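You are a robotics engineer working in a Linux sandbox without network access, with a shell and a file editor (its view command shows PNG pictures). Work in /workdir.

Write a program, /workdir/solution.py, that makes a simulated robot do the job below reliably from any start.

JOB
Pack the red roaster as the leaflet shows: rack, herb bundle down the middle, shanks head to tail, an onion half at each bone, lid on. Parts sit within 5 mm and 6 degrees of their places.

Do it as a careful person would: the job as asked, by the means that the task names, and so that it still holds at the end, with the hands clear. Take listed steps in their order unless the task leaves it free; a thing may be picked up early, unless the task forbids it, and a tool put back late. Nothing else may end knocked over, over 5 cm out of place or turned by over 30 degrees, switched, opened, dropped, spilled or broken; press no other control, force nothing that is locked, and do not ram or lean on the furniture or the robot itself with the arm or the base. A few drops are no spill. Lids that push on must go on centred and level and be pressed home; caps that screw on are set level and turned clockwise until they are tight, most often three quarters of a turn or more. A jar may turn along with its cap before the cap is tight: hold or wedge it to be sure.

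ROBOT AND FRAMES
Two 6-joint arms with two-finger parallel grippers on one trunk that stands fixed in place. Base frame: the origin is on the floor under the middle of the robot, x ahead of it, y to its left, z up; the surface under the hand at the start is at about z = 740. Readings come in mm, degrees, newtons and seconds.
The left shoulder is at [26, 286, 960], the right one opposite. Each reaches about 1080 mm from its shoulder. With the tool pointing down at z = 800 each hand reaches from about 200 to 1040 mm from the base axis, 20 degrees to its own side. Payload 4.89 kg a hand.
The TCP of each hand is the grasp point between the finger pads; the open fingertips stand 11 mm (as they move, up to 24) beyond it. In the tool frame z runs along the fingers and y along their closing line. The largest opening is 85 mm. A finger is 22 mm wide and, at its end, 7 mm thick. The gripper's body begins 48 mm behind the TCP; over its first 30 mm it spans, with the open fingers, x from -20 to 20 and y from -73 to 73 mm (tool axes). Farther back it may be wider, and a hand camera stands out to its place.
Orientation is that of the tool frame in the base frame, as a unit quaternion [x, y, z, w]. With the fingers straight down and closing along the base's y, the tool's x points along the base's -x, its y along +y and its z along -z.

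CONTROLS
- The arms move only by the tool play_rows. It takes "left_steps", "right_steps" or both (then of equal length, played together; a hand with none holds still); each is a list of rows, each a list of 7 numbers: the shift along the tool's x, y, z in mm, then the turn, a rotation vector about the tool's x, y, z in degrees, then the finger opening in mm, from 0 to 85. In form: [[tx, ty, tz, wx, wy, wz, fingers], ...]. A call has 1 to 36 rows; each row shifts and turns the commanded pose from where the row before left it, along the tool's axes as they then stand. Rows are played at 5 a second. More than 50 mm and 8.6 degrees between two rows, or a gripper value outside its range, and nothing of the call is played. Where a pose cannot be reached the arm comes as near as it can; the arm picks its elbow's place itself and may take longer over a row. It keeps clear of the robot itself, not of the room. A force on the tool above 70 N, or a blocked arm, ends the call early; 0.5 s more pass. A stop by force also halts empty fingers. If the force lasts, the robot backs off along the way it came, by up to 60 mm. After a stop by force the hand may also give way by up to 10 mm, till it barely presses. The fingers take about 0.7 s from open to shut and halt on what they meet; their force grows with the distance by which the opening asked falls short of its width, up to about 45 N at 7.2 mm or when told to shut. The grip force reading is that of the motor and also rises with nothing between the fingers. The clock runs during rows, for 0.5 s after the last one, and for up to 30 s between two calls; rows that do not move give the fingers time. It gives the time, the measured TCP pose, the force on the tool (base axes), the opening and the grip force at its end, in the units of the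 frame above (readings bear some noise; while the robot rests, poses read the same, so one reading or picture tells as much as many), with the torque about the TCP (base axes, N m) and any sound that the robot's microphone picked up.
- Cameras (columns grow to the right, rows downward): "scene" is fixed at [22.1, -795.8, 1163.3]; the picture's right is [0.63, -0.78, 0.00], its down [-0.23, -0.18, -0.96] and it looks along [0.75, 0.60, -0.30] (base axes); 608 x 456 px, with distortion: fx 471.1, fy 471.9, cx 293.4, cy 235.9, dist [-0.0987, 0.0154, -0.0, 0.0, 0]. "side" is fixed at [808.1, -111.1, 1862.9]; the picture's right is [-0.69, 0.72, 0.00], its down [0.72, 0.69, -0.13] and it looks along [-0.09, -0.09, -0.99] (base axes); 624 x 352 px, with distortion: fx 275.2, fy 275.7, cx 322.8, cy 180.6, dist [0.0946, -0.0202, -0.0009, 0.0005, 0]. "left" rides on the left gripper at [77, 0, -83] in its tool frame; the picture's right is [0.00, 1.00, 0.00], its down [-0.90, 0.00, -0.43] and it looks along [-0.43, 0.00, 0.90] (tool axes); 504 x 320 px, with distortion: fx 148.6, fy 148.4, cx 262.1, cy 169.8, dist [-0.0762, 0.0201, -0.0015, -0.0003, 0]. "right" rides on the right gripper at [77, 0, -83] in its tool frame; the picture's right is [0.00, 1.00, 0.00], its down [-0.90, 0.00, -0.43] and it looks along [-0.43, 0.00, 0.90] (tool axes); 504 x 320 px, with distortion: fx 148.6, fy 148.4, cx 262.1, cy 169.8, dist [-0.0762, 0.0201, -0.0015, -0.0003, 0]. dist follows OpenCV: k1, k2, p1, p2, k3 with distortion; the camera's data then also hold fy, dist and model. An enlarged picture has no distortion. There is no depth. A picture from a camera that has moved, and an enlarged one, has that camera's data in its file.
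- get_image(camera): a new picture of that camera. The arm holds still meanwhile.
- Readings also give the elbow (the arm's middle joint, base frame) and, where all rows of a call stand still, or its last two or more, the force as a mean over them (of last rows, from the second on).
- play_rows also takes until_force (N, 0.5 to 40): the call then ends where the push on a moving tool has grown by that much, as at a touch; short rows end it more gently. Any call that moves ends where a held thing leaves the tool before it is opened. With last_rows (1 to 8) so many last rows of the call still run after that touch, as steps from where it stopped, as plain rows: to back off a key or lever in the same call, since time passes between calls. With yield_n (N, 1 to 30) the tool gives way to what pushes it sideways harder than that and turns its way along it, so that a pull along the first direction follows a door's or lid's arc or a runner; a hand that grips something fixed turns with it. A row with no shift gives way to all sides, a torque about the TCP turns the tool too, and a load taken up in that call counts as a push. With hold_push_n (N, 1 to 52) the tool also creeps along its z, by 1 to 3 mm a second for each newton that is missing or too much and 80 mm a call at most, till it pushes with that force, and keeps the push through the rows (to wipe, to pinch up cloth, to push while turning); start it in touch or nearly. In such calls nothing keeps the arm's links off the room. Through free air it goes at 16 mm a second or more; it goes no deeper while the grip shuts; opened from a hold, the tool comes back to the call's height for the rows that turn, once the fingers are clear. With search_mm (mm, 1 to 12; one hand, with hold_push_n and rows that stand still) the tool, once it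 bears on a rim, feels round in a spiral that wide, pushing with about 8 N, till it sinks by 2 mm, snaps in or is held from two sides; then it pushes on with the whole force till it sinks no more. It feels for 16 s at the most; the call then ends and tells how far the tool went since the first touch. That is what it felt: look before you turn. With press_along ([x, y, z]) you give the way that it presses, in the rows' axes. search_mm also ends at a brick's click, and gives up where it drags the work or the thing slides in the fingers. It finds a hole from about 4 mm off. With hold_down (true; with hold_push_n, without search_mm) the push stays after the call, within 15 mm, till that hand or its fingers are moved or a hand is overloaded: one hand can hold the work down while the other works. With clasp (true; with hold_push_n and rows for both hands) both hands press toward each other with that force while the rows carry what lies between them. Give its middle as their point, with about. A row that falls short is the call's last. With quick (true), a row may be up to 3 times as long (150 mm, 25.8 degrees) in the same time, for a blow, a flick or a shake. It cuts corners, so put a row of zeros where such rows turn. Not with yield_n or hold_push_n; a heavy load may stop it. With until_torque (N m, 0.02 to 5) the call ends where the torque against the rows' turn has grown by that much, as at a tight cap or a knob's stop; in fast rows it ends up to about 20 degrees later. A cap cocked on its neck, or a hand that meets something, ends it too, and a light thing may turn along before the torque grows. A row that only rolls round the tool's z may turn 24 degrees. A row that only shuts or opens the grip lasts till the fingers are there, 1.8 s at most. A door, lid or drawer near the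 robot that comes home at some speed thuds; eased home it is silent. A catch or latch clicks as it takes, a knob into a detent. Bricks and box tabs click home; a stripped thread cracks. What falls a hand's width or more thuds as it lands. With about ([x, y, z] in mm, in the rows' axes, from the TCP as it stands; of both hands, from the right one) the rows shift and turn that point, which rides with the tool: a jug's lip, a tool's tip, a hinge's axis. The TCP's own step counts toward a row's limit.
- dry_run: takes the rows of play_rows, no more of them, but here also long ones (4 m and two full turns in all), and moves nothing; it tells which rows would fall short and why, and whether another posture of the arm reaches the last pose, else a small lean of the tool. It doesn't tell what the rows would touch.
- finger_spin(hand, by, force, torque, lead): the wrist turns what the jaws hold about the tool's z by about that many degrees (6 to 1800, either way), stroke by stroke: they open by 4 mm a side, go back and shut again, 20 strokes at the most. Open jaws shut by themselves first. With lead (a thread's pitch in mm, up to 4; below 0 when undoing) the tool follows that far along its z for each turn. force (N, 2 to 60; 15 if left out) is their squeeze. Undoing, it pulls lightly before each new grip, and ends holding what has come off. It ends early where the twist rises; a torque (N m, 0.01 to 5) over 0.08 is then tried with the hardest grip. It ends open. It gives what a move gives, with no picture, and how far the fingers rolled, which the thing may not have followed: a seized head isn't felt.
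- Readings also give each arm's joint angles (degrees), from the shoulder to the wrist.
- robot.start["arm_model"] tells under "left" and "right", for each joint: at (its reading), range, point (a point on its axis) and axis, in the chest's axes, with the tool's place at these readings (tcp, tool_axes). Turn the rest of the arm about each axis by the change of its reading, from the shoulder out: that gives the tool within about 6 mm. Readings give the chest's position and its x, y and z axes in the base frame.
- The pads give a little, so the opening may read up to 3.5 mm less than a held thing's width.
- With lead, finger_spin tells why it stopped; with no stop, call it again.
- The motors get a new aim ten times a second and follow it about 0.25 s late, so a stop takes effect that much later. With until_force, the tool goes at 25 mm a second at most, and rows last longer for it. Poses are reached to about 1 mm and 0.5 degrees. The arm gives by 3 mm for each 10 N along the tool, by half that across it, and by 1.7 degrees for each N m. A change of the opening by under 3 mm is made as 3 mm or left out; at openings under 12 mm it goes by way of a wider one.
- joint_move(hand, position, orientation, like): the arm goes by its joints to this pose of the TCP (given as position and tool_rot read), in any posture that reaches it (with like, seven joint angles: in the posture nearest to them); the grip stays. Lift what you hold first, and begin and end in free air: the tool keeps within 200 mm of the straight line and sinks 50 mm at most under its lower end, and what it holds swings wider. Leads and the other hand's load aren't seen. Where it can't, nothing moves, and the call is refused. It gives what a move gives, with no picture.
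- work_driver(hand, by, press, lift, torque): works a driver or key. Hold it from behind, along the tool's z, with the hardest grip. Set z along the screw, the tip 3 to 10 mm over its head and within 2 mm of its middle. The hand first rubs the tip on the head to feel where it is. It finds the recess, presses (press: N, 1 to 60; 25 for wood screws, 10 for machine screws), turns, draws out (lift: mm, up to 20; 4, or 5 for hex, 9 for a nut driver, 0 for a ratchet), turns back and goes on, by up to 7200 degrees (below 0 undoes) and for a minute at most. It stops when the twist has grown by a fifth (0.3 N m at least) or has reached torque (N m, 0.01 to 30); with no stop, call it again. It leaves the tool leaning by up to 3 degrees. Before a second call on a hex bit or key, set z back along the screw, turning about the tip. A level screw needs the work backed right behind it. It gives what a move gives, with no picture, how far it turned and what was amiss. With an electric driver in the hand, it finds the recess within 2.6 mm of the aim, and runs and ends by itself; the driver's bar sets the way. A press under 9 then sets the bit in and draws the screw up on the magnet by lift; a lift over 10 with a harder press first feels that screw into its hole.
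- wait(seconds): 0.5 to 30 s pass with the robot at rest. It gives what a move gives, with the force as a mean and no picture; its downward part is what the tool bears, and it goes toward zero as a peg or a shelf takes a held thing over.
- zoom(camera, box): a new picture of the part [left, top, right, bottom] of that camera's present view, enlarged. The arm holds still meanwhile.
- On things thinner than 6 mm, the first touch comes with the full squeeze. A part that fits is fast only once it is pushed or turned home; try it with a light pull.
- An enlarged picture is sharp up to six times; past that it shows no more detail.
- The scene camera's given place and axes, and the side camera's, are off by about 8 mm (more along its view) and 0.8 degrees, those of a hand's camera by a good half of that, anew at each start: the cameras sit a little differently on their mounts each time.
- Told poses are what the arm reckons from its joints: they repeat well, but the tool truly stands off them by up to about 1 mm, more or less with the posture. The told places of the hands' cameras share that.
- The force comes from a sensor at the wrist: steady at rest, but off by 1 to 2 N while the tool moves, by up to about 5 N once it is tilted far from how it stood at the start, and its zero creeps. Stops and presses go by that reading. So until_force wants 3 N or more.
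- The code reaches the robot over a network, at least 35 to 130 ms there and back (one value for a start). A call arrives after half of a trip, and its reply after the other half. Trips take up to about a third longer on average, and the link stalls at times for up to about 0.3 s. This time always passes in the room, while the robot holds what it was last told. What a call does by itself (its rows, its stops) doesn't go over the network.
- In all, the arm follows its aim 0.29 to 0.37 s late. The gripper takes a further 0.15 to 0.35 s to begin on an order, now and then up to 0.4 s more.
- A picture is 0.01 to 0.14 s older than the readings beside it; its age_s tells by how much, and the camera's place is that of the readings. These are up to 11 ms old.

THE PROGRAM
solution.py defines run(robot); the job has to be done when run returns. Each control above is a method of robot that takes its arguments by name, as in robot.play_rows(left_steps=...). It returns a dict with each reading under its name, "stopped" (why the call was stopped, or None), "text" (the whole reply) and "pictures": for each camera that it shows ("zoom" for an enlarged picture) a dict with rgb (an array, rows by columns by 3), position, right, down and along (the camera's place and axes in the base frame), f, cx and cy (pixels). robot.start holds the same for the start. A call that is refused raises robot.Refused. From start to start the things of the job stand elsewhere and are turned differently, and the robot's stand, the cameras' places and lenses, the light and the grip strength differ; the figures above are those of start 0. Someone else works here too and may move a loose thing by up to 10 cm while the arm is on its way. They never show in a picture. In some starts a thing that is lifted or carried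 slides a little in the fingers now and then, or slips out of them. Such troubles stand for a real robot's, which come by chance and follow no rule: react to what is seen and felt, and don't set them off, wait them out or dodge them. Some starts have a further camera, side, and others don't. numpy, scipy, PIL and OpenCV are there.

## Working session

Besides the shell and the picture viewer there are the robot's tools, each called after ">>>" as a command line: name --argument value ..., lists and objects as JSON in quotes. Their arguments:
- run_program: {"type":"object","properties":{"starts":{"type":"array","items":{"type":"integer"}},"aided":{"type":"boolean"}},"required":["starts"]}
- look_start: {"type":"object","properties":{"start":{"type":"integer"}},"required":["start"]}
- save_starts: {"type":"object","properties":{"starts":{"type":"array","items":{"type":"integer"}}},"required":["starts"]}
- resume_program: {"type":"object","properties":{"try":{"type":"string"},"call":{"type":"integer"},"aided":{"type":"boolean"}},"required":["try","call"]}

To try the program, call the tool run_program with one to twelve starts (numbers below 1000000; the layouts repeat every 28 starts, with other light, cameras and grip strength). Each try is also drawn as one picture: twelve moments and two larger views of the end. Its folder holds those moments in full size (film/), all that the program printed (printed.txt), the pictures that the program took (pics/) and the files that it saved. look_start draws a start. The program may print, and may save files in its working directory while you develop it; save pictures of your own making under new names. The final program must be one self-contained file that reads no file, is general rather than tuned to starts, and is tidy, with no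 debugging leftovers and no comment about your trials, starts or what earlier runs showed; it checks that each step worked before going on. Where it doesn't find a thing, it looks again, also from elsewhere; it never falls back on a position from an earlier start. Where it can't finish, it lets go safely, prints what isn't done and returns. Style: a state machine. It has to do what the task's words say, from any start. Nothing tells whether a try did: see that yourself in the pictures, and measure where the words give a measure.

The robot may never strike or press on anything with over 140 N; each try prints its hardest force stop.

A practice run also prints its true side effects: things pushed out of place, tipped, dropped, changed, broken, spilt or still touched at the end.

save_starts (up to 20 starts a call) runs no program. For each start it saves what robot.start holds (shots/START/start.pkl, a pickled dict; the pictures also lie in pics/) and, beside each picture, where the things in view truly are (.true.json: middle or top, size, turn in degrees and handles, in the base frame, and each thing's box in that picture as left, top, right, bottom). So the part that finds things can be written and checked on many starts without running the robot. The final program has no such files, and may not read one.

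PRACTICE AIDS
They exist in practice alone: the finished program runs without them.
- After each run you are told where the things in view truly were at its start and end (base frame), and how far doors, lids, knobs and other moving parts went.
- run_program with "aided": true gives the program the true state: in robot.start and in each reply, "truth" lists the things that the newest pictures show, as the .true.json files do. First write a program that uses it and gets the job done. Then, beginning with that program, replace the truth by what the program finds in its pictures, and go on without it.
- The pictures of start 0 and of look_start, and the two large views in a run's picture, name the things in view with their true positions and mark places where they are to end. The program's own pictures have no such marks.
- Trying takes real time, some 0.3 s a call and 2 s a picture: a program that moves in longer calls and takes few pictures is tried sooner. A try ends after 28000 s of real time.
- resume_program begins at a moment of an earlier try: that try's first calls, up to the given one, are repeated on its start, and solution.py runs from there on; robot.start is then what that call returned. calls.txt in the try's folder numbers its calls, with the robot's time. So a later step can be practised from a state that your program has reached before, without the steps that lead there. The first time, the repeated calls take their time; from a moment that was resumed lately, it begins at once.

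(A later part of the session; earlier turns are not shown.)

>>> run_program --starts '[76,10,88,98,105,109]' --aided true

```text
start 76: the program ran to its end; ended at 824 s after 407 calls; force stops 0; side effects: none; picture: runs/025_start76/film.png
truly, at the start (base frame, mm): red roaster middle [897.0, -180.0, 784.0], turned -85.0 degrees; roasting rack middle [885.0, 25.0, 771.0], turned -90.0 degrees; seared lamb shank middle [811.0, 278.0, 778.0], turned 94.0 degrees; red onion half middle [924.0, 247.0, 766.0], turned 87.0 degrees; seared lamb shank middle [819.0, 153.0, 778.0], turned 2.0 degrees; red onion half middle [941.0, 157.0, 766.0], turned -88.0 degrees; herb bundle middle [1075.0, 249.0, 761.0], turned 142.0 degrees; red roaster lid middle [870.0, -409.0, 770.0], turned -87.0 degrees; white prep board middle [910.0, 195.0, 746.0], turned -88.0 degrees
truly, at the end (base frame, mm): red roaster middle [896.0, -180.0, 784.0], turned -85.0 degrees; roasting rack middle [895.0, -180.0, 775.0], turned -85.0 degrees; seared lamb shank middle [928.0, -220.0, 779.0], turned -175.0 degrees; red onion half middle [963.0, -137.0, 767.0], turned 95.0 degrees; seared lamb shank middle [865.0, -141.0, 779.0], turned 7.0 degrees; red onion half middle [829.0, -224.0, 767.0], turned -147.0 degrees; herb bundle middle [897.0, -181.0, 762.0], turned 96.0 degrees; red roaster lid middle [897.0, -180.0, 850.0], turned -84.0 degrees
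The roaster is packed.

start 10: the program ran to its end; ended at 779 s after 370 calls; force stops 0; side effects: none; picture: runs/025_start10/film.png
truly, at the start (base frame, mm): red roaster middle [779.0, -176.0, 784.0], turned -90.0 degrees; roasting rack middle [805.0, 15.0, 771.0], turned -93.0 degrees; seared lamb shank middle [717.0, 237.0, 778.0], turned 166.0 degrees; red onion half middle [845.0, 254.0, 766.0], turned -70.0 degrees; seared lamb shank middle [762.0, 152.0, 778.0], turned -1.0 degrees; red onion half middle [908.0, 157.0, 766.0], turned 146.0 degrees; herb bundle middle [924.0, 267.0, 761.0], turned 38.0 degrees; red roaster lid middle [800.0, -388.0, 770.0], turned -85.0 degrees
truly, at the end (base frame, mm): red roaster middle [778.0, -178.0, 784.0], turned -89.0 degrees; roasting rack middle [778.0, -178.0, 775.0], turned -89.0 degrees; seared lamb shank middle [806.0, -221.0, 779.0], turned -179.0 degrees; red onion half middle [698.0, -222.0, 767.0], turned 24.0 degrees; seared lamb shank middle [748.0, -136.0, 779.0], turned -1.0 degrees; red onion half middle [849.0, -141.0, 767.0], turned 153.0 degrees; herb bundle middle [778.0, -178.0, 762.0], turned 92.0 degrees; red roaster lid middle [800.0, -388.0, 770.0], turned -85.0 degrees
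Cannot go on: dev: stuck
Not in place: near onion half, lid

start 88: the program ran to its end; ended at 1531 s after 685 calls; force stops 6, the hardest at 473 N; side effects: roaster is still touched; pressed on white table with the arm or base; picture: runs/025_start88/film.png
truly, at the start (base frame, mm): red roaster middle [883.0, -262.0, 784.0], turned -90.0 degrees; roasting rack middle [833.0, -65.0, 771.0], turned -94.0 degrees; seared lamb shank middle [791.0, 152.0, 778.0], turned 0.0 degrees; red onion half middle [913.0, 151.0, 766.0], turned -90.0 degrees; seared lamb shank middle [790.0, 74.0, 778.0], turned 0.0 degrees; red onion half middle [912.0, 73.0, 766.0], turned -90.0 degrees; herb bundle middle [1049.0, 70.0, 761.0], turned -72.0 degrees; red roaster lid middle [886.0, -478.0, 770.0], turned -85.0 degrees; white prep board middle [882.0, 112.0, 746.0], turned -90.0 degrees
truly, at the end (base frame, mm): red roaster middle [887.0, -365.0, 784.0], turned -89.0 degrees; roasting rack middle [884.0, -361.0, 775.0], turned -88.0 degrees; seared lamb shank middle [913.0, -374.0, 779.0], turned 156.0 degrees; red onion half middle [929.0, 156.0, 766.0], turned -89.0 degrees; seared lamb shank middle [850.0, -312.0, 779.0], turned 16.0 degrees; red onion half middle [937.0, -105.0, 754.0], turned 1.0 degrees; herb bundle middle [882.0, -337.0, 762.0], turned 98.0 degrees; red roaster lid middle [891.0, -546.0, 770.0], turned -84.0 degrees; leaflet middle [1183.0, -257.0, 873.0], turned -95.0 degrees
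The onion half is not where it was.
Cannot go on: dev: stuck
Cannot go on: dev: stuck
Cannot go on: dev: stuck
Cannot go on: dev: stuck
Cannot go on: dev: stuck
Cannot go on: dev: stuck
Cannot go on: dev: stuck
Cannot go on: dev: stuck
Cannot go on: dev: stuck
Cannot go on: dev: stuck
Cannot go on: dev: stuck
Cannot go on: dev: stuck
Cannot go on: dev: stuck
Cannot go on: dev: stuck
Cannot go on: dev: stuck
Cannot go on: dev: stuck
Cannot go on: dev: stuck
Cannot go on: dev: stuck
Cannot go on: dev: stuck
Cannot go on: dev: stuck
Cannot go on: dev: stuck
Cannot go on: dev: stuck
Cannot go on: dev: stuck
Cannot go on: dev: stuck
Cannot go on: dev: stuck
Cannot go on: dev: stuck
Cannot go on: dev: stuck
Cannot go on: dev: stuck
Cannot go on: dev: stuck
Cannot go on: dev: stuck
Cannot go on: dev: stuck
Cannot go on: dev: stuck
Cannot go on: dev: stuck
Cannot go on: dev: stuck
Not in place: far onion half, near onion half, lid

start 98: the program ran to its end; ended at 1459 s after 644 calls; force stops 0; side effects: none; picture: runs/025_start98/film.png
truly, at the start (base frame, mm): red roaster middle [825.0, -187.0, 784.0], turned -90.0 degrees; roasting rack middle [792.0, 23.0, 771.0], turned -80.0 degrees; seared lamb shank middle [732.0, 251.0, 778.0], turned -2.0 degrees; red onion half middle [903.0, 255.0, 766.0], turned 151.0 degrees; seared lamb shank middle [730.0, 173.0, 778.0], turned -2.0 degrees; red onion half middle [872.0, 171.0, 766.0], turned 171.0 degrees; herb bundle middle [1033.0, 223.0, 749.0], turned 176.0 degrees; red roaster lid middle [772.0, -397.0, 770.0], turned -88.0 degrees; white prep board middle [823.0, 210.0, 746.0], turned -92.0 degrees
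truly, at the end (base frame, mm): red roaster middle [824.0, -199.0, 784.0], turned -88.0 degrees; roasting rack middle [824.0, -199.0, 775.0], turned -88.0 degrees; seared lamb shank middle [793.0, -157.0, 779.0], turned 2.0 degrees; red onion half middle [891.0, -159.0, 767.0], turned 162.0 degrees; seared lamb shank middle [854.0, -241.0, 779.0], turned -178.0 degrees; red onion half middle [755.0, -240.0, 767.0], turned -175.0 degrees; herb bundle middle [823.0, -198.0, 762.0], turned 93.0 degrees; red roaster lid middle [824.0, -200.0, 850.0], turned -88.0 degrees
The roaster is packed.

start 105: the program ran to its end; ended at 1916 s after 883 calls; force stops 0; side effects: none; picture: runs/025_start105/film.png
truly, at the start (base frame, mm): red roaster middle [761.0, -120.0, 784.0], turned -91.0 degrees; roasting rack middle [760.0, 68.0, 771.0], turned -88.0 degrees; seared lamb shank middle [563.0, 362.0, 761.0], turned -134.0 degrees; red onion half middle [783.0, 327.0, 766.0], turned 32.0 degrees; seared lamb shank middle [642.0, 220.0, 778.0], turned -2.0 degrees; red onion half middle [764.0, 216.0, 766.0], turned -92.0 degrees; herb bundle middle [929.0, 231.0, 749.0], turned -169.0 degrees; red roaster lid middle [707.0, -380.0, 770.0], turned 102.0 degrees; white prep board middle [735.0, 256.0, 746.0], turned -92.0 degrees
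truly, at the end (base frame, mm): red roaster middle [759.0, -115.0, 784.0], turned -91.0 degrees; roasting rack middle [760.0, -116.0, 775.0], turned -91.0 degrees; seared lamb shank middle [732.0, -73.0, 779.0], turned -1.0 degrees; red onion half middle [689.0, -152.0, 767.0], turned 170.0 degrees; seared lamb shank middle [788.0, -158.0, 779.0], turned 178.0 degrees; red onion half middle [830.0, -79.0, 767.0], turned -79.0 degrees; herb bundle middle [760.0, -117.0, 762.0], turned 92.0 degrees; red roaster lid middle [738.0, -248.0, 816.0], turned 78.0 degrees
The shank is not where it was.
Cannot go on: no lid is to be seen
Not in place: lid

start 109: the program ran to its end; ended at 1419 s after 623 calls; force stops 0; side effects: none; picture: runs/025_start109/film.png
truly, at the start (base frame, mm): red roaster middle [857.0, -127.0, 784.0], turned -91.0 degrees; roasting rack middle [831.0, 60.0, 771.0], turned -90.0 degrees; seared lamb shank middle [727.0, 309.0, 778.0], turned -12.0 degrees; red onion half middle [846.0, 288.0, 766.0], turned 102.0 degrees; seared lamb shank middle [745.0, 205.0, 778.0], turned 3.0 degrees; red onion half middle [922.0, 246.0, 766.0], turned -173.0 degrees; herb bundle middle [1022.0, 234.0, 757.0], turned -119.0 degrees; red roaster lid middle [835.0, -337.0, 770.0], turned -90.0 degrees; white prep board middle [834.0, 250.0, 746.0], turned -87.0 degrees
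truly, at the end (base frame, mm): red roaster middle [857.0, -127.0, 784.0], turned -91.0 degrees; roasting rack middle [857.0, -128.0, 775.0], turned -91.0 degrees; seared lamb shank middle [886.0, -171.0, 779.0], turned -179.0 degrees; red onion half middle [928.0, -90.0, 767.0], turned 100.0 degrees; seared lamb shank middle [830.0, -85.0, 779.0], turned -1.0 degrees; red onion half middle [787.0, -166.0, 767.0], turned -169.0 degrees; herb bundle middle [857.0, -128.0, 762.0], turned -91.0 degrees; red roaster lid middle [857.0, -128.0, 850.0], turned -90.0 degrees
The roaster is packed.
```

```bash
cd /workdir && python3 dev/sum.py runs/025_start88 | cut -c1-330 | head -24 | sed 's/scan(\])//g'; grep -n -i "blocked\|over 70\|above 70\|stopped" runs/025_start88/log.txt | grep -v "changed by as much" | cut -c1-260 | head -8
```

```text
== runs/025_start88
 =0
c37 p17 rack m[ 0.3,0.8,-0.0 y-0.7 t0] x-79.0 room 12.0/3.2 R g0.95 f37.1 c0.87 h0.6 =1
c59 p23 herb m[ 1.1,-0.8,0.0 y0.2 t0] x-33.7 room 12.0/12.0 L g0.95 f17.8 c0.66 h1.9
c78 p27 herb m[ 0.6,-0.1,-0.0 y-0.7 t1] x-0.0 room 12.0/12.0 R g0.94 f14.7 c0.85 <SLIP forced at [-0.  -0.  99.6]> <SOUND ['heard: thud']> <the held thing left the tool> scan('herb bundle ERR(-0.0,0.4,-0.5 y0.2 t118)']) =1
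c104 p36 herb x-0.0 room 8.6/12.0 R g0.94 f12.0 c0.70 h-0.2 =2
c123 p41 shank m[ 0.3,-0.5,0.0 y0.0 t0] x7.0 room 12.0/1.3 R g0.95 f19.0 c0.96 h-0.5 =3
c146 p48 shank m[ -0.4,0.4,0.0 y-0.4 t0] x7.0 room 12.0/1.4 R g0.93 f21.2 c0.80 <SLIP forced at [ 0.   0.  58.3]> <the held thing left the tool> scan('shank ERR(-0.4,1.0,-2.1 y-1.1 t65)']) !shank~[-1.5,1.1,-1.0 y-0.9 t65] =2
c173 p57 shank
c173 p57 shank x-24.0 room 2.2/12.0 R g0.76 f22.8 c0.94 h0.9 =2
c191 p61 shank
c191 p61 herb <no grip on the shank> =2
c200 p63 shank x-14.0 room 3.2/12.0 R g0.71 f19.4 c0.98 h0.1 =1
c220 p67 herb x-0.0 room 12.0/12.0 R g0.93 f11.6 c0.69 h-0.0 =2
c239 p72 shank m[~ -0.1,1.3,0.9 y-0.1 t65] x-14.0 room 12.0/12.0 R g0.99 f20.1 c0.90 h2.5
c257 p76 shank m[ -0.0,0.9,0.0 y0.2 t0] x4.0 room 12.0/0.7 R g0.91 f20.9 c0.72 h-0.3 =3
c281 p83 shank m[ 0.3,1.2,0.0 y-0.4 t0] x5.4 room 12.0/1.3 R g0.91 f18.2 <SLIP forced at [ 29.7  50.9 113.4]> <the held thing left the tool>  scan('shank ERR(0.6,-0.4,4.1 y-0.9 t110)']) =3
c306 p92 shank m[~ 0.6,0.5,2.0 y-2.0 t110] x-30.9 room 4.1/12.0 R g0.74 f20.2 c0.84 h-2.0
c325 p96 shank m[~ -0.2,1.2,0.8 y0.3 t85] x-27.4 room 12.0/12.0 R g0.97 f19.8 c0.98 h1.3
c344 p100 shank m[ -0.4,0.2,0.0 y-0.1 t0]
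c348 p102 shank m[ -0.3,-0.0,0.0 y0.0 t0] x8.6 room 12.0/1.2 R g0.99 f21.7 c0.88 h-0.2 =4
c371 p109 onion m[ 1.3,-0.3,0.0 y0.0 t0] x-1.6 room 12.0/12.0 L g0.82 f35.4 c0.87 h0.3
c390 p113 onion m[ -0.0,1.3,0.0 y0.0 t0] x-2.1 room 12.0/0.7 R g0.78 f35.7 <SLIP forced at [-35.1  39.5 125.5]> <the held thing left the tool> scan('onion half ERR(-0.3,-0.4,1.3 y0.0 t132)']) !shank~[0.1,0.0,-0.1 y-1.1 t53] !onion~[-0.1,-0.3,1.1 y0.0 t132] =3
c412 p120 onion
816:    #637 r 3 rows ask 62.2 -> [905.7, -93.6, 828.9] F [212.5, -36.1, -58.7] w 5.2 f 0.2 stopped in row 3 (right hand): the force on the tool passed its limit at 320 N (the readin
818:    #638 r 6 rows ask 62.2 -> [967.0, -111.9, 882.4] F [80.7, 24.6, 28.0] w 58.8 f 0.1 stopped in row 2 (right hand): the arm was blocked (forearm on something outside); the com
819:Setback: stopped in row 2 (right hand): the arm was blocked (forearm on something outside); the commanded pose is now the measured one
821:    #639 r 3 rows ask 62.2 -> [962.4, -127.2, 866.9] F [138.4, -7.9, 81.4] w 50.4 f 0.0 stopped in row 1 (right hand): the force on the tool passed its limit at 156 N (the readin
832:    #640 r 19 rows ask 62.2 -> [979.8, -174.0, 888.6] F [41.9, -53.1, 10.1] w 47.6 f 0.0 stopped in row 1 (right hand): the force on the tool passed its limit at 298 N (the readin
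833:Setback: stopped in row 1 (right hand): the force on the tool passed its limit at 298 N (the readings are from after the stop); the commanded pose is now the measured one
835:    #641 r 3 rows ask 62.2 -> [1009.4, -296.0, 884.1] F [32.8, -32.9, 2.7] w 58.4 f 0.1 stopped in row 2 (right hand): the arm was blocked (forearm on something outside); the com
846:    #642 r 17 rows ask 62.2 -> [982.2, -344.1, 918.5] F [167.0, -80.7, 56.8] w 35.6 f 0.0 stopped in row 1 (right hand): the force on the tool passed its limit at 473 N (the readin
```

View /workdir/runs/025_start88/film.png

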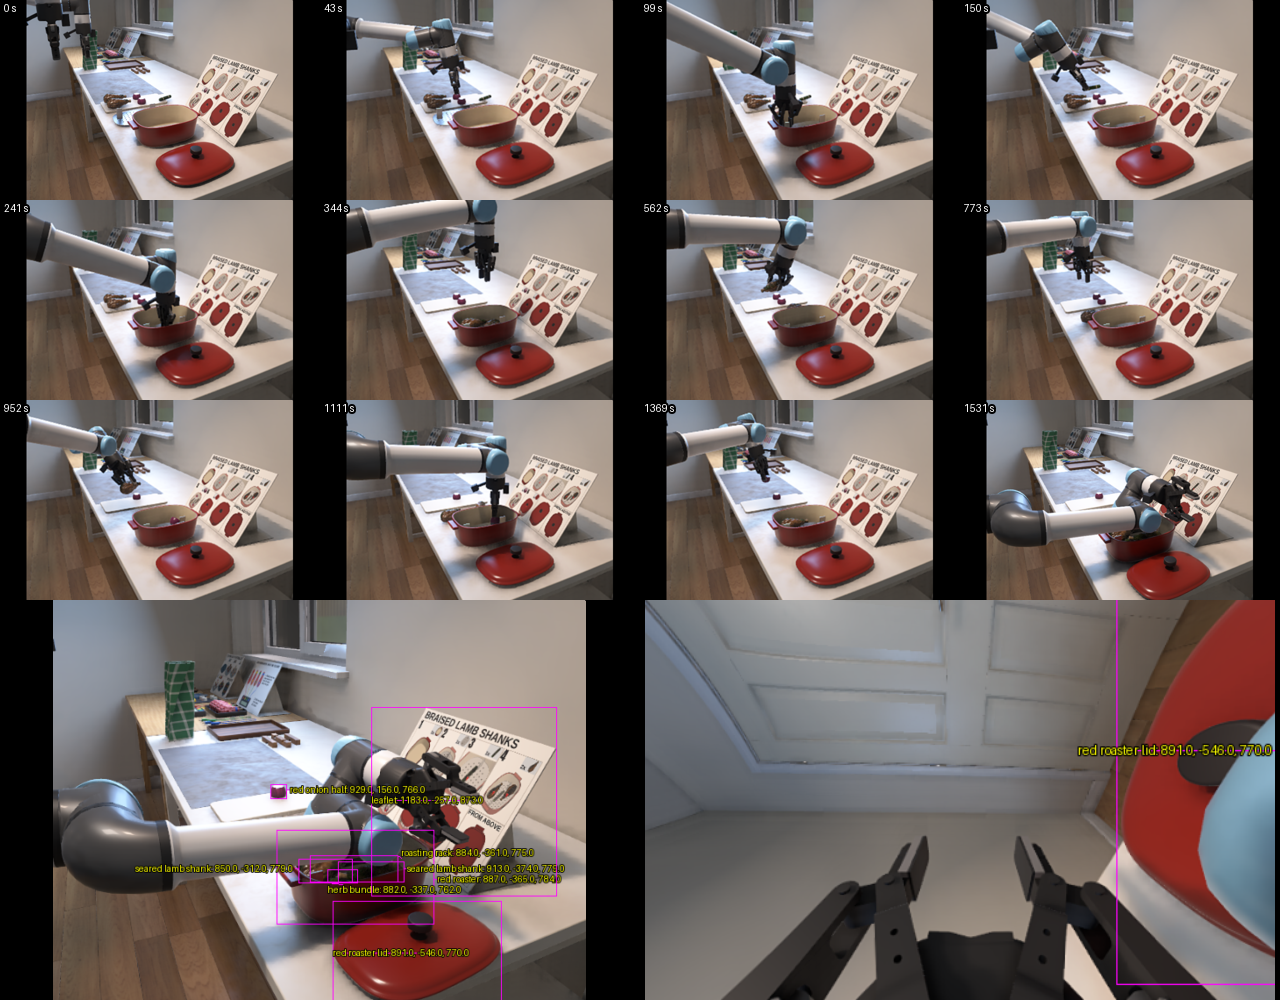

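```bash
cd /workdir && python3 dev/sum.py runs/025_start88 | cut -c1-300 | sed -n 25,45p | sed 's/scan(\])//g'; sed -n 785,820p runs/025_start88/log.txt | cut -c1-230; sed -n 628,642p runs/025_start88/calls.txt | cut -c1-200
```

```text
c412 p120 shank x4.0 room 0.9/12.0 R g0.88 f20.2 c0.92 h-1.8 !onion~[-0.7,-1.1,2.8 y0.0 t132] =3
c430 p124 onion
c430 p124 herb x-12.0 room 2.4/12.0 R g0.94 f11.8 c0.71 h0.5 !onion~[0.2,-0.5,0.8 y0.0 t132] =2
c448 p128 onion
c448 p128 shank x7.0 room 4.1/12.0 R g0.61 f21.7 c0.84 h0.2 !onion~[0.0,-0.2,1.6 y0.0 t132] =1
c466 p132 onion <the force on the tool changed by as much as was asked> !onion~[0.4,0.4,-0.6 y0.0 t119] =1
c475 p134 onion <no grip on the onion half> !onion~[2.9,0.1,4.6 y0.0 t180] =1
c484 p136 onion x-10.3 room 11.5/12.0 R g0.99 f34.7 c0.89 h-0.4 =1
c502 p140 herb m[ 0.8,1.2,-0.0 y-0.1 t118] x-0.0 room 7.9/12.0 R g0.99 f13.5 c0.75 h-0.2 =2
c525 p147 shank m[ 0.7,-0.4,0.0 y-0.7 t0] x8.6 room 12.0/1.0 R g0.90 f18.2 c0.93 h0.1 =3
c548 p154 shank m[ 0.6,1.9,0.0 y-0.5 t0] x5.5 room 12.0/0.2 R g0.88 f18.0 c0.74 h0.1 =4
c571 p161 onion m[~ -0.4,1.7,2.3 y0.0 t180] x-7.3 room 12.0/12.0 R g0.00 <the onion half has moved> =4
c585 p166 onion m[LOST ~ -56.4,-21.3,2.3 y0.0 t180] <The onion half is not where it was.> scan('onion half ERR(3.3,-0.5,2.8 y0.0 t180)']) =4
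c597 p172 onion m[~ -0.2,1.4,2.0 y0.0 t180] x-5.6 room 12.0/12.0 R g1.00 f35.7 c0.80 h1.4
c615 p176 onion m[~ -0.1,0.7,0.0 y0.0 t120] x12.4 room 12.0/12.0 R g1.00 f31.9 c1.00 h127.4 <SOUND ['heard: thud']> <the arm was blocked (forearm on something outside)> <the force on the tool passed its limit at 298 N (the readings are from after the stop)> <the force on the tool passed its limit at
END t=1531 real 1898 setbacks 54 transfers 32 pics 180
    #605 r 24 rows ask 61.5 -> [843.1, 95.1, 786.2] F [-0.7, -0.3, 0.7] w 61.2 f 0.0 
    #606 r 3 rows ask 39.0 -> [843.0, 95.2, 786.3] F [-0.2, -0.5, 0.8] w 45.2 f 35.7 
CARRY t=1367 call 606 pic 175 onion half right
   fit1 onion half pic 175 share 0.80 delta [-2.8 -0.2  5.4 -0.  -1.6 -0.1]  ERR(4.4,2.5,2.2 y0.0 t119) guess  ERR(-0.9,-0.4,1.6 y0.0 t119)
SET_DOWN t=1374 call 609 pic 176 onion half right
    #611 r 22 rows ask 39.0 -> [795.3, -76.3, 777.6] F [1.7, 0.1, 2.7] w 45.2 f 35.4 
    #612 r 24 rows ask 39.0 -> [795.0, -75.0, 772.4] F [1.7, 0.4, 3.7] w 45.2 f 35.7 stopped in row 11 (right hand): the force on the tool changed by as much as was asked; the
   rests 1.4 over; off [-1.2  0.6 -0.8  0.1 -0.1 -0.1]  ERR(4.0,2.2,1.7 y0.0 t121)
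    #613 r 3 rows ask 62.2 -> [795.1, -75.0, 772.4] F [1.7, 0.0, 2.7] w 62.8 f 0.0 
   let go at (813.0,-64.8,761.7 y-149.7 p68.1 r-179.7)  ERR(5.0,2.2,1.7 y0.0 t120)
CHOOSE t=1390 call 615 pic 176 onion half right
MEASURE t=1390 call 615 pic 176 onion half right
   refit onion half True NOTLEVEL (807.9,-66.3,760.0 y-121.6 p56.3 r-154.3)  ERR(-0.1,0.7,0.0 y0.0 t120) share 1.00 free (807.9,-66.3,760.0 y-121.6 p56.3 r-154.3)
MAKE_PLAN t=1394 call 619 pic 178 onion half right
   plan hold (12.4,0.0,-11.1 y180.0 p64.0 r180.0) w45.5 goal (883.0,-65.5,764.8 y120.0 p-48.0 r0.0) margins 8 8 room 12.0/12.0
GRASP t=1394 call 619 pic 178 onion half right
    #621 r 19 rows ask 61.5 -> [807.7, -63.9, 836.0] F [-0.5, 0.2, 0.0] w 62.8 f 0.0 
   fit1 onion half pic 178 share 1.00 delta [ 1.4 -0.1 -0.5  0.1  0.  -1.1]  ERR(0.1,0.9,1.5 y0.0 t120) guess  ERR(-0.1,0.7,0.0 y0.0 t120)
    #623 r 24 rows ask 61.5 -> [804.6, -66.8, 776.1] F [-0.7, -0.4, 0.4] w 62.8 f 0.0 
    #624 r 3 rows ask 39.0 -> [804.6, -66.8, 775.9] F [-0.3, -0.2, 0.1] w 45.2 f 31.9 
CARRY t=1416 call 624 pic 179 onion half right
   fit1 onion half pic 179 share 1.00 delta [ 0.6 -0.6 -0.7  0.  -0.7 -0. ]  ERR(-0.6,1.6,-0.3 y0.0 t48) guess  ERR(-0.6,0.5,-0.3 y0.0 t48)
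SET_DOWN t=1430 call 628 pic 180 onion half right
    #630 r 36 rows ask 39.0 -> [875.1, -50.8, 894.1] F [-2.6, -1.2, 2.7] w 45.2 f 31.8 
    #631 r 5 rows ask 39.0 -> [875.0, -50.8, 894.1] F [-2.5, -1.3, 2.6] w 45.2 f 32.0 
    #632 r 36 rows ask 39.0 -> [875.0, -50.8, 894.1] F [-2.6, -1.5, 2.8] w 45.2 f 31.4 
    #633 r 36 rows ask 39.0 -> [875.0, -50.8, 894.1] F [-2.9, -0.9, 2.3] w 45.2 f 31.9 
    #634 r 36 rows ask 39.0 -> [875.0, -50.8, 894.1] F [-2.8, -1.2, 2.8] w 45.2 f 32.5 
    #635 r 36 rows ask 39.0 -> [875.0, -50.8, 894.1] F [-2.4, -1.0, 2.5] w 45.2 f 32.5 
    #636 r 31 rows ask 39.0 -> [875.0, -50.8, 894.1] F [-2.7, -1.4, 2.4] w 45.2 f 31.8 
   rests 127.4 over; off [117.8  -0.4 -48.4  -0.1  -0.3   1.2]  ERR(-0.1,0.2,0.1 y0.0 t48)
    #637 r 3 rows ask 62.2 -> [905.7, -93.6, 828.9] F [212.5, -36.1, -58.7] w 5.2 f 0.2 stopped in row 3 (right hand): the force on the tool passed its limit at 320 N (the readin
    SOUND ['heard: thud']
    #638 r 6 rows ask 62.2 -> [967.0, -111.9, 882.4] F [80.7, 24.6, 28.0] w 58.8 f 0.1 stopped in row 2 (right hand): the arm was blocked (forearm on something outside); the com
Setback: stopped in row 2 (right hand): the arm was blocked (forearm on something outside); the commanded pose is now the measured one
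RECOVER t=1486 call 638 pic 180 onion half right
628 1430.2 s zoom
629 1431.5 s play_rows
630 1439.4 s play_rows
631 1441.2 s play_rows
632 1449.1 s play_rows
633 1457.0 s play_rows
634 1465.0 s play_rows
635 1472.9 s play_rows
636 1479.9 s play_rows
637 1482.4 s play_rows
638 1485.5 s play_rows
639 1486.4 s play_rows
640 1487.1 s play_rows
641 1490.5 s play_rows
642 1491.7 s play_rows
```

```bash
cd /workdir; ls; wc -l src/* dev/*.py; cat build.sh; cat src/a_base.py
```

```text
__pycache__
build.sh
dev
pics
runs
shots
solution.py
src
src_v0
src_v1
start0
tab.py
   380 src/a_base.py
   224 src/b_vision.py
   487 src/c_shapes.py
   152 src/d_plan.py
   539 src/e_job.py
    18 dev/cal.py
    29 dev/cam.py
    33 dev/carve.py
    60 dev/clear.py
    21 dev/clear2.py
    18 dev/clear3.py
    29 dev/drop.py
    29 dev/exp.py
    20 dev/fing.py
    41 dev/fitrim.py
    75 dev/fitshank.py
     8 dev/g.py
     6 dev/g2.py
     8 dev/g3.py
    13 dev/g4.py
     4 dev/g5.py
    17 dev/g6.py
    10 dev/g7.py
    10 dev/grips.py
    69 dev/holes.py
    62 dev/leaf.py
    83 dev/lib0.py
   113 dev/log.py
    13 dev/mont.py
    20 dev/off.py
    32 dev/rect.py
    11 dev/show.py
  1687 dev/solution_016.py
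  1608 dev/solution_021.py
    16 dev/state.py
    28 dev/sum.py
    16 dev/t1.py
    32 dev/t10.py
    26 dev/t11.py
    14 dev/t12.py
    30 dev/t13.py
     5 dev/t14.py
    40 dev/t15.py
    23 dev/t16.py
    11 dev/t17.py
    21 dev/t18.py
    20 dev/t19.py
    12 dev/t2.py
    31 dev/t20.py
    15 dev/t21.py
    18 dev/t22.py
     5 dev/t3.py
    15 dev/t30.py
    24 dev/t31.py
    19 dev/t32.py
     8 dev/t33.py
    17 dev/t34.py
    19 dev/t35.py
     9 dev/t4.py
    33 dev/t5.py
    12 dev/t6.py
    22 dev/t7.py
     7 dev/t8.py
    43 dev/t9.py
    13 dev/tab2.py
    17 dev/x1.py
    56 dev/x10.py
     6 dev/x11.py
    24 dev/x12.py
    27 dev/x2.py
    61 dev/x3.py
    29 dev/x4.py
    33 dev/x5.py
    59 dev/x6.py
    21 dev/x7.py
    33 dev/x8.py
    40 dev/x9.py
  6939 total
#!/bin/bash
cd /workdir; cat src/a_base.py src/b_vision.py src/c_shapes.py src/d_plan.py src/e_job.py > solution.py
[ "$1" = dev ] && cat dev/log.py >> solution.py
[ -n "$2" ] && cat dev/$2.py >> solution.py
python3 -m py_compile solution.py && wc -l solution.py
"""Pack the red roaster as its leaflet shows: rack, herb bundle, shanks, onion halves, lid.

Both hand cameras are calibrated on the holes of the rack. Every part is found by fitting its
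shape to pictures from these cameras, taken with a grasp that keeps the gripper off its
neighbours, watched in the hand, set down and measured again. Food that the right arm cannot
take straight to its place is first put on a free spot of the table and stood upright there.

Lengths are in mm, angles in degrees, and a pose is a 4 x 4 matrix.
"""
import copy
import functools
import itertools
from collections import namedtuple

import cv2
import numpy as np
from scipy.ndimage import gaussian_filter1d, map_coordinates
from scipy.optimize import least_squares
from scipy.spatial import cKDTree
from scipy.spatial.transform import Rotation


# ---------------------------------------------------------------------------------------------
# Poses

def shift(x, y, z):
    pose = np.eye(4)
    pose[:3, 3] = x, y, z
    return pose


def twist(vector):
    """The pose of a shift (first three numbers) and a rotation vector (last three)."""
    pose = shift(*vector[:3])
    pose[:3, :3] = cv2.Rodrigues(np.radians(np.asarray(vector[3:6], float)))[0]
    return pose


def untwist(pose):
    return np.r_[pose[:3, 3], Rotation.from_matrix(pose[:3, :3]).as_rotvec(degrees=True)]


def turn_x(angle):
    return twist((0, 0, 0, angle, 0, 0))


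def turn_y(angle):
    return twist((0, 0, 0, 0, angle, 0))


def turn_z(angle):
    return twist((0, 0, 0, 0, 0, angle))


def level(x, y, z, yaw=0.0):
    return shift(x, y, z) @ turn_z(yaw)


def placed(pose, position):
    """The orientation of pose, at another position."""
    pose = pose.copy()
    pose[:3, 3] = position
    return pose


def inverse(pose):
    return np.linalg.inv(pose)


def apply(pose, points):
    return np.asarray(points, float) @ pose[:3, :3].T + pose[:3, 3]


def wrap(angle, period=360.0):
    return (angle + period / 2) % period - period / 2


def yaw_of(pose):
    return np.degrees(np.arctan2(pose[1, 0], pose[0, 0]))


def roll_of(pose):
    return np.degrees(np.arctan2(pose[2, 1], pose[2, 2]))


def pitch_of(pose):
    return -np.degrees(np.arcsin(np.clip(pose[2, 0], -1, 1)))


def tilt_of(pose):
    return np.degrees(np.arccos(np.clip(pose[2, 2], -1, 1)))


def unit(vectors):
    return vectors / np.maximum(np.linalg.norm(vectors, axis=-1, keepdims=True), 1e-9)


def gap(a, b):
    """How far apart two poses are in the plane of the table."""
    return float(np.linalg.norm(a[:2, 3] - b[:2, 3]))


def miss_of(a, b):
    """How far apart two poses are in space."""
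    return float(np.linalg.norm(a[:3, 3] - b[:3, 3]))


def oval(half_x, half_y, power, count):
    """Points round a superellipse."""
    angle = np.linspace(0, 2 * np.pi, count, endpoint=False)
    x, y = half_x * np.cos(angle), half_y * np.sin(angle)
    size = (np.abs(x / half_x) ** power + np.abs(y / half_y) ** power) ** (1 / power)
    return np.c_[x / size, y / size, np.zeros(count)]


# ---------------------------------------------------------------------------------------------
# The gripper, in the tool frame

DOWN = turn_y(180)


def fingertip(opening):
    """How far the fingertips stand beyond the TCP."""
    return np.sqrt(57.5 ** 2 - (opening / 2 - 5.5) ** 2) - 33.0


def fingertips(tool, opening):
    """The middles of both fingertips, for a tool pose."""
    return apply(tool, [(0, side * (opening / 2 + 4), fingertip(opening)) for side in (1, -1)])


def finger_blocks(opening):
    """The links of one finger as convex blocks: half their width in x, and corners in y, z."""
    inner, tip, closed = opening / 2, fingertip(opening), 85.0 - opening
    knuckle = (inner + 31, tip - 47)
    crank = (68 - 0.0013 * closed ** 2, -87.5 + 0.3 * closed)
    return [
        (11.0, [(inner, tip), (inner + 7.5, tip), (inner + 7.5, tip - 37.5), (inner, tip - 37.5)]),
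        (7.5, [(inner + 7, tip - 6.5), (inner + 13.5, tip - 6.5), (inner + 13.5, tip - 38),
               (inner + 7, tip - 38)]),
        (14.0, [(inner + 4, tip - 39), knuckle, crank, (19, -83), (7, -80), (inner, tip - 46)]),
        (19.5, [(0.7 * inner + 9, tip - 60), (19, -83), (7, -80), (0.7 * inner - 3, tip - 60)]),
        (15.0, [(0, -48), (17, -48), (42, -84), (0, -84)]),
    ]


# ---------------------------------------------------------------------------------------------
# Pictures

class View:
    """One enlarged picture from a hand camera."""

    def __init__(self, picture, arm):
        self.rgb = np.asarray(picture["rgb"])
        self.focal, self.centre = picture["f"], np.array([picture["cx"], picture["cy"]])
        self.told = camera_pose(picture)
        self.tool = self.told @ inverse(arm.camera)
        self.opening = arm.opening
        self.size = np.array(self.rgb.shape[1::-1])
        self.colour = cv2.GaussianBlur(self.rgb.astype(np.float32), (0, 0), 0.7)
        self.remount(arm.mount)

    def remount(self, mount):
        """Use this correction of the camera's told pose; mark what the fingers leave in sight."""
        self.pose = self.told @ mount
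        self.eye = self.pose[:3, 3]
        self.free = np.ones(self.rgb.shape[:2], np.uint8)
        for half, corners in finger_blocks(self.opening):
            block = np.array([(x + dx, y + dy, z + dz) for y, z in corners for x in (-half, half)
                              for dx, dy, dz in 1.5 * np.r_[np.eye(3), -np.eye(3)]])
            for side in (1, -1):
                fill_hull(self.free, self.project(apply(self.tool, block * [1, side, 1])), 0)

    def project(self, points, pose=None):
        pose = self.pose if pose is None else pose
        local = (points - pose[:3, 3]) @ pose[:3, :3]
        return self.focal * local[..., :2] / np.maximum(local[..., 2:], 5.0) + self.centre

    def rays(self, pixels):
        flat = (np.asarray(pixels, float) - self.centre) / self.focal
        return flat @ self.pose[:3, :2].T + self.pose[:3, 2]

    def on_plane(self, pixels, z):
        rays = self.rays(pixels)
        return self.eye + rays * (z - self.eye[2]) / np.minimum(rays[..., 2:], -1e-3)

    def mm_per_pixel(self, points):
        return (points - self.eye) @ self.pose[:3, 2] / self.focal

    def sees(self, pixels):
        return sample(self.free, pixels, order=0) > 0

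    def cast(self):
        """The hues of the palest parts of the picture, which should be grey."""
        pale = self.colour.min(2)
        return np.array(hues(np.median(self.colour[pale >= np.percentile(pale, 70)], 0)))


def camera_pose(picture):
    pose = shift(*picture["position"])
    axes = np.array([picture["right"], picture["down"], picture["along"]], float).T
    pose[:3, :3] = Rotation.from_matrix(axes).as_matrix()
    return pose


def sample(image, pixels, order=1):
    """The values of an image at these pixels, zero outside it."""
    if image.ndim == 3:
        return np.stack([sample(image[..., k], pixels) for k in range(image.shape[2])], -1)
    return map_coordinates(image, [pixels[..., 1], pixels[..., 0]], order=order)


def fill_hull(image, pixels, value):
    corners = np.round(np.clip(pixels, -2e4, 2e4) * 8).astype(np.int32)
    cv2.fillConvexPoly(image, cv2.convexHull(corners), value, shift=3)


# ---------------------------------------------------------------------------------------------
# The arms

TABLE = 740.0
TRAVEL = TABLE + 170.0      # height of the TCP at which a hand and its load pass over everything
PARKED = {"left": (340, 680, 1060), "right": (430, -480, 1060)}


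class Retry(Exception):
    """The step did not go as planned: look afresh and do it again."""


class GiveUp(Exception):
    """The job cannot be finished."""


class Arm:
    """Moves one arm and takes its pictures."""

    def __init__(self, robot, name):
        self.robot, self.name = robot, name
        self.side = 1 if name == "left" else -1
        self.reading = robot.start
        self.shoulder = np.add(robot.start["chest position"],
                               robot.start["arm_model"][name]["point"][0])
        picture = robot.start["pictures"][name]
        self.camera = inverse(self.pose) @ camera_pose(picture)
        self.lens = picture["f"], np.array([picture["cx"], picture["cy"]])
        self.frame = np.array(np.shape(picture["rgb"])[1::-1])
        self.mount = np.eye(4)
        self.asked = 85.0

    @property
    def pose(self):
        pose = shift(*self.reading[self.name + "_position"])
        pose[:3, :3] = Rotation.from_quat(self.reading[self.name + "_tool_rot"]).as_matrix()
        return pose

    @property
    def opening(self):
        return self.reading[self.name + "_width"]

    @property
    def squeeze(self):
        return self.reading[self.name + "_finger_force"]

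    def bearing(self, point):
        """The direction from the shoulder to a point."""
        return np.degrees(np.arctan2(*(point - self.shoulder)[1::-1]))

    def wrist(self, pose):
        """The middles of the three wrist joints at a tool pose, from the tool to the forearm."""
        axis = pose[:3, 2]
        last = pose[:3, 3] - 242.0 * axis
        x, y, _ = last - self.shoulder
        heading = np.arctan2(y, x) + self.side * np.arcsin(134.0 / max(np.hypot(x, y), 135.0))
        cos, sin = np.cos(heading), np.sin(heading)
        middle = last - 100.0 * unit(np.array([-axis[2] * cos, -axis[2] * sin, axis[:2] @ (cos, sin)]))
        return np.array([last, middle, middle + self.side * 134.0 * np.array([-sin, cos, 0.0])])

    def reach(self, pose):
        """What is left of the arm's reach (mm) and the last joint's angle, at a tool pose."""
        last, middle, first = self.wrist(pose)
        x, y, _ = (last - middle) @ pose[:3, :3]
        return 816.0 - np.linalg.norm(first - self.shoulder), -np.degrees(np.arctan2(y, -x))

    def reaches(self, pose, margin=6.0):
        spare, spin = self.reach(pose)
        return spare > margin and abs(spin) < 168.0

    def path(self, start, goal, step, turn):
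        """Poses along a straight way on which the last joint keeps within its range."""
        def split(pose):
            lean = np.cross([0, 0, -1.0], pose[:3, 2])
            lean = unit(lean) * np.degrees(np.arccos(np.clip(-pose[2, 2], -1, 1)))
            yaw = yaw_of(twist(np.r_[0, 0, 0, -lean]) @ pose @ DOWN)
            usual = self.bearing(pose[:3, 3]) + self.reach(pose)[1]
            return np.r_[pose[:3, 3], lean, usual + wrap(yaw - usual)]

        first, last = split(start), split(goal)
        change = last - first
        angle = np.hypot(np.linalg.norm(change[3:6]), change[6]) + 0.2 * np.linalg.norm(change[3:6])
        count = int(max(1, np.ceil(np.linalg.norm(change[:3]) / step), np.ceil(angle / turn)))
        return [twist(q[:6]) @ turn_z(q[6]) @ DOWN for q in np.linspace(first, last, count + 1)[1:]]

    def play(self, poses, **options):
        """Play rows through these poses. Returns why the arm stopped early, or None."""
        poses = [self.pose] + list(poses)
        rows = [[*map(float, untwist(inverse(a) @ b)), float(self.asked)]
                for a, b in zip(poses, poses[1:])]
        for first in range(0, len(rows), 36):
            steps = {self.name + "_steps": rows[first:first + 36]}
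            self.reading = self.robot.play_rows(**steps, **options)
            if self.reading["stopped"]:
                return self.reading["stopped"]
        return None

    def move(self, *goals, step=45.0, turn=7.5, **options):
        poses = [self.pose]
        for goal in goals:
            poses += self.path(poses[-1], goal, step, turn)
        return self.play(poses[1:], **options)

    def go(self, *goals, **options):
        """A move that nothing should stop."""
        reason = self.move(*goals, **options)
        if reason:
            raise Retry(reason)

    def park(self):
        self.go(shift(*PARKED[self.name]) @ DOWN)

    def fingers(self, opening):
        self.asked = float(np.clip(opening, 0.0, 85.0))
        rows = [[0.0] * 6 + [self.asked]] * 3
        self.reading = self.robot.play_rows(**{self.name + "_steps": rows})

    def within_reach(self, pose):
        """The pose, drawn toward the shoulder as far as the arm needs."""
        for _ in range(40):
            spare = self.reach(pose)[0]
            if spare > 6.0:
                break
            pose = shift(*unit(self.shoulder - pose[:3, 3])[:2] * (8.0 - spare), 0) @ pose
        return pose

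    def picture(self, points):
        """An enlarged picture that holds these points."""
        local = apply(inverse(self.pose @ self.camera @ self.mount), points)
        pixels = self.lens[0] * local[:, :2] / np.maximum(local[:, 2:], 5.0) + self.lens[1]
        low, high = np.clip([pixels.min(0), pixels.max(0)], 0, self.frame)
        half = self.frame / 2 * np.clip(((high - low) / self.frame).max(), 1 / 6, 1.0)
        middle = np.clip((low + high) / 2, half, self.frame - half)
        box = [int(round(edge)) for edge in (*(middle - half), *(middle + half))]
        return View(self.robot.zoom(camera=self.name, box=box)["pictures"]["zoom"], self)

    def viewpoint(self, point, distance, slant=8.0, aside=0.0, swing=0.0):
        """A tool pose from which the camera sees a point clear of the fingers.

        The camera stands back from the point by the angle slant, and more where the reach needs
        it. aside moves it sideways by an angle, and swing turns the whole round the point.
        """
        point = np.asarray(point, float)
        bearing = self.bearing(point) + self.side * 9.0
        for extra in range(0, 400, 4):
            back = min(slant + extra, 52.0)
            ease = max(0.0, 1 - max(0, extra - 20) / 60)
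            frame = level(*point, bearing + swing * ease)
            away = distance + max(0, slant + extra - 52.0) * 4
            eye = apply(frame @ turn_y(-back) @ turn_x(-aside), [0, 0, away])
            pose = frame @ turn_y(min(0.0, 13.0 - back)) @ DOWN
            pose = placed(pose, eye - pose[:3, :3] @ self.camera[:3, 3])
            pose[2, 3] = max(pose[2, 3], TRAVEL - 25.0)
            if self.reaches(pose, 12.0):
                break
        return self.within_reach(pose)


def ball(point, radius, rise=None):
    """Points round a place, to frame a picture with."""
    rise = radius if rise is None else rise
    ring = oval(radius, radius, 2, 12) + np.asarray(point, float)
    return np.r_[ring, [np.add(point, [0, 0, rise]), np.add(point, [0, 0, -rise])]]
```

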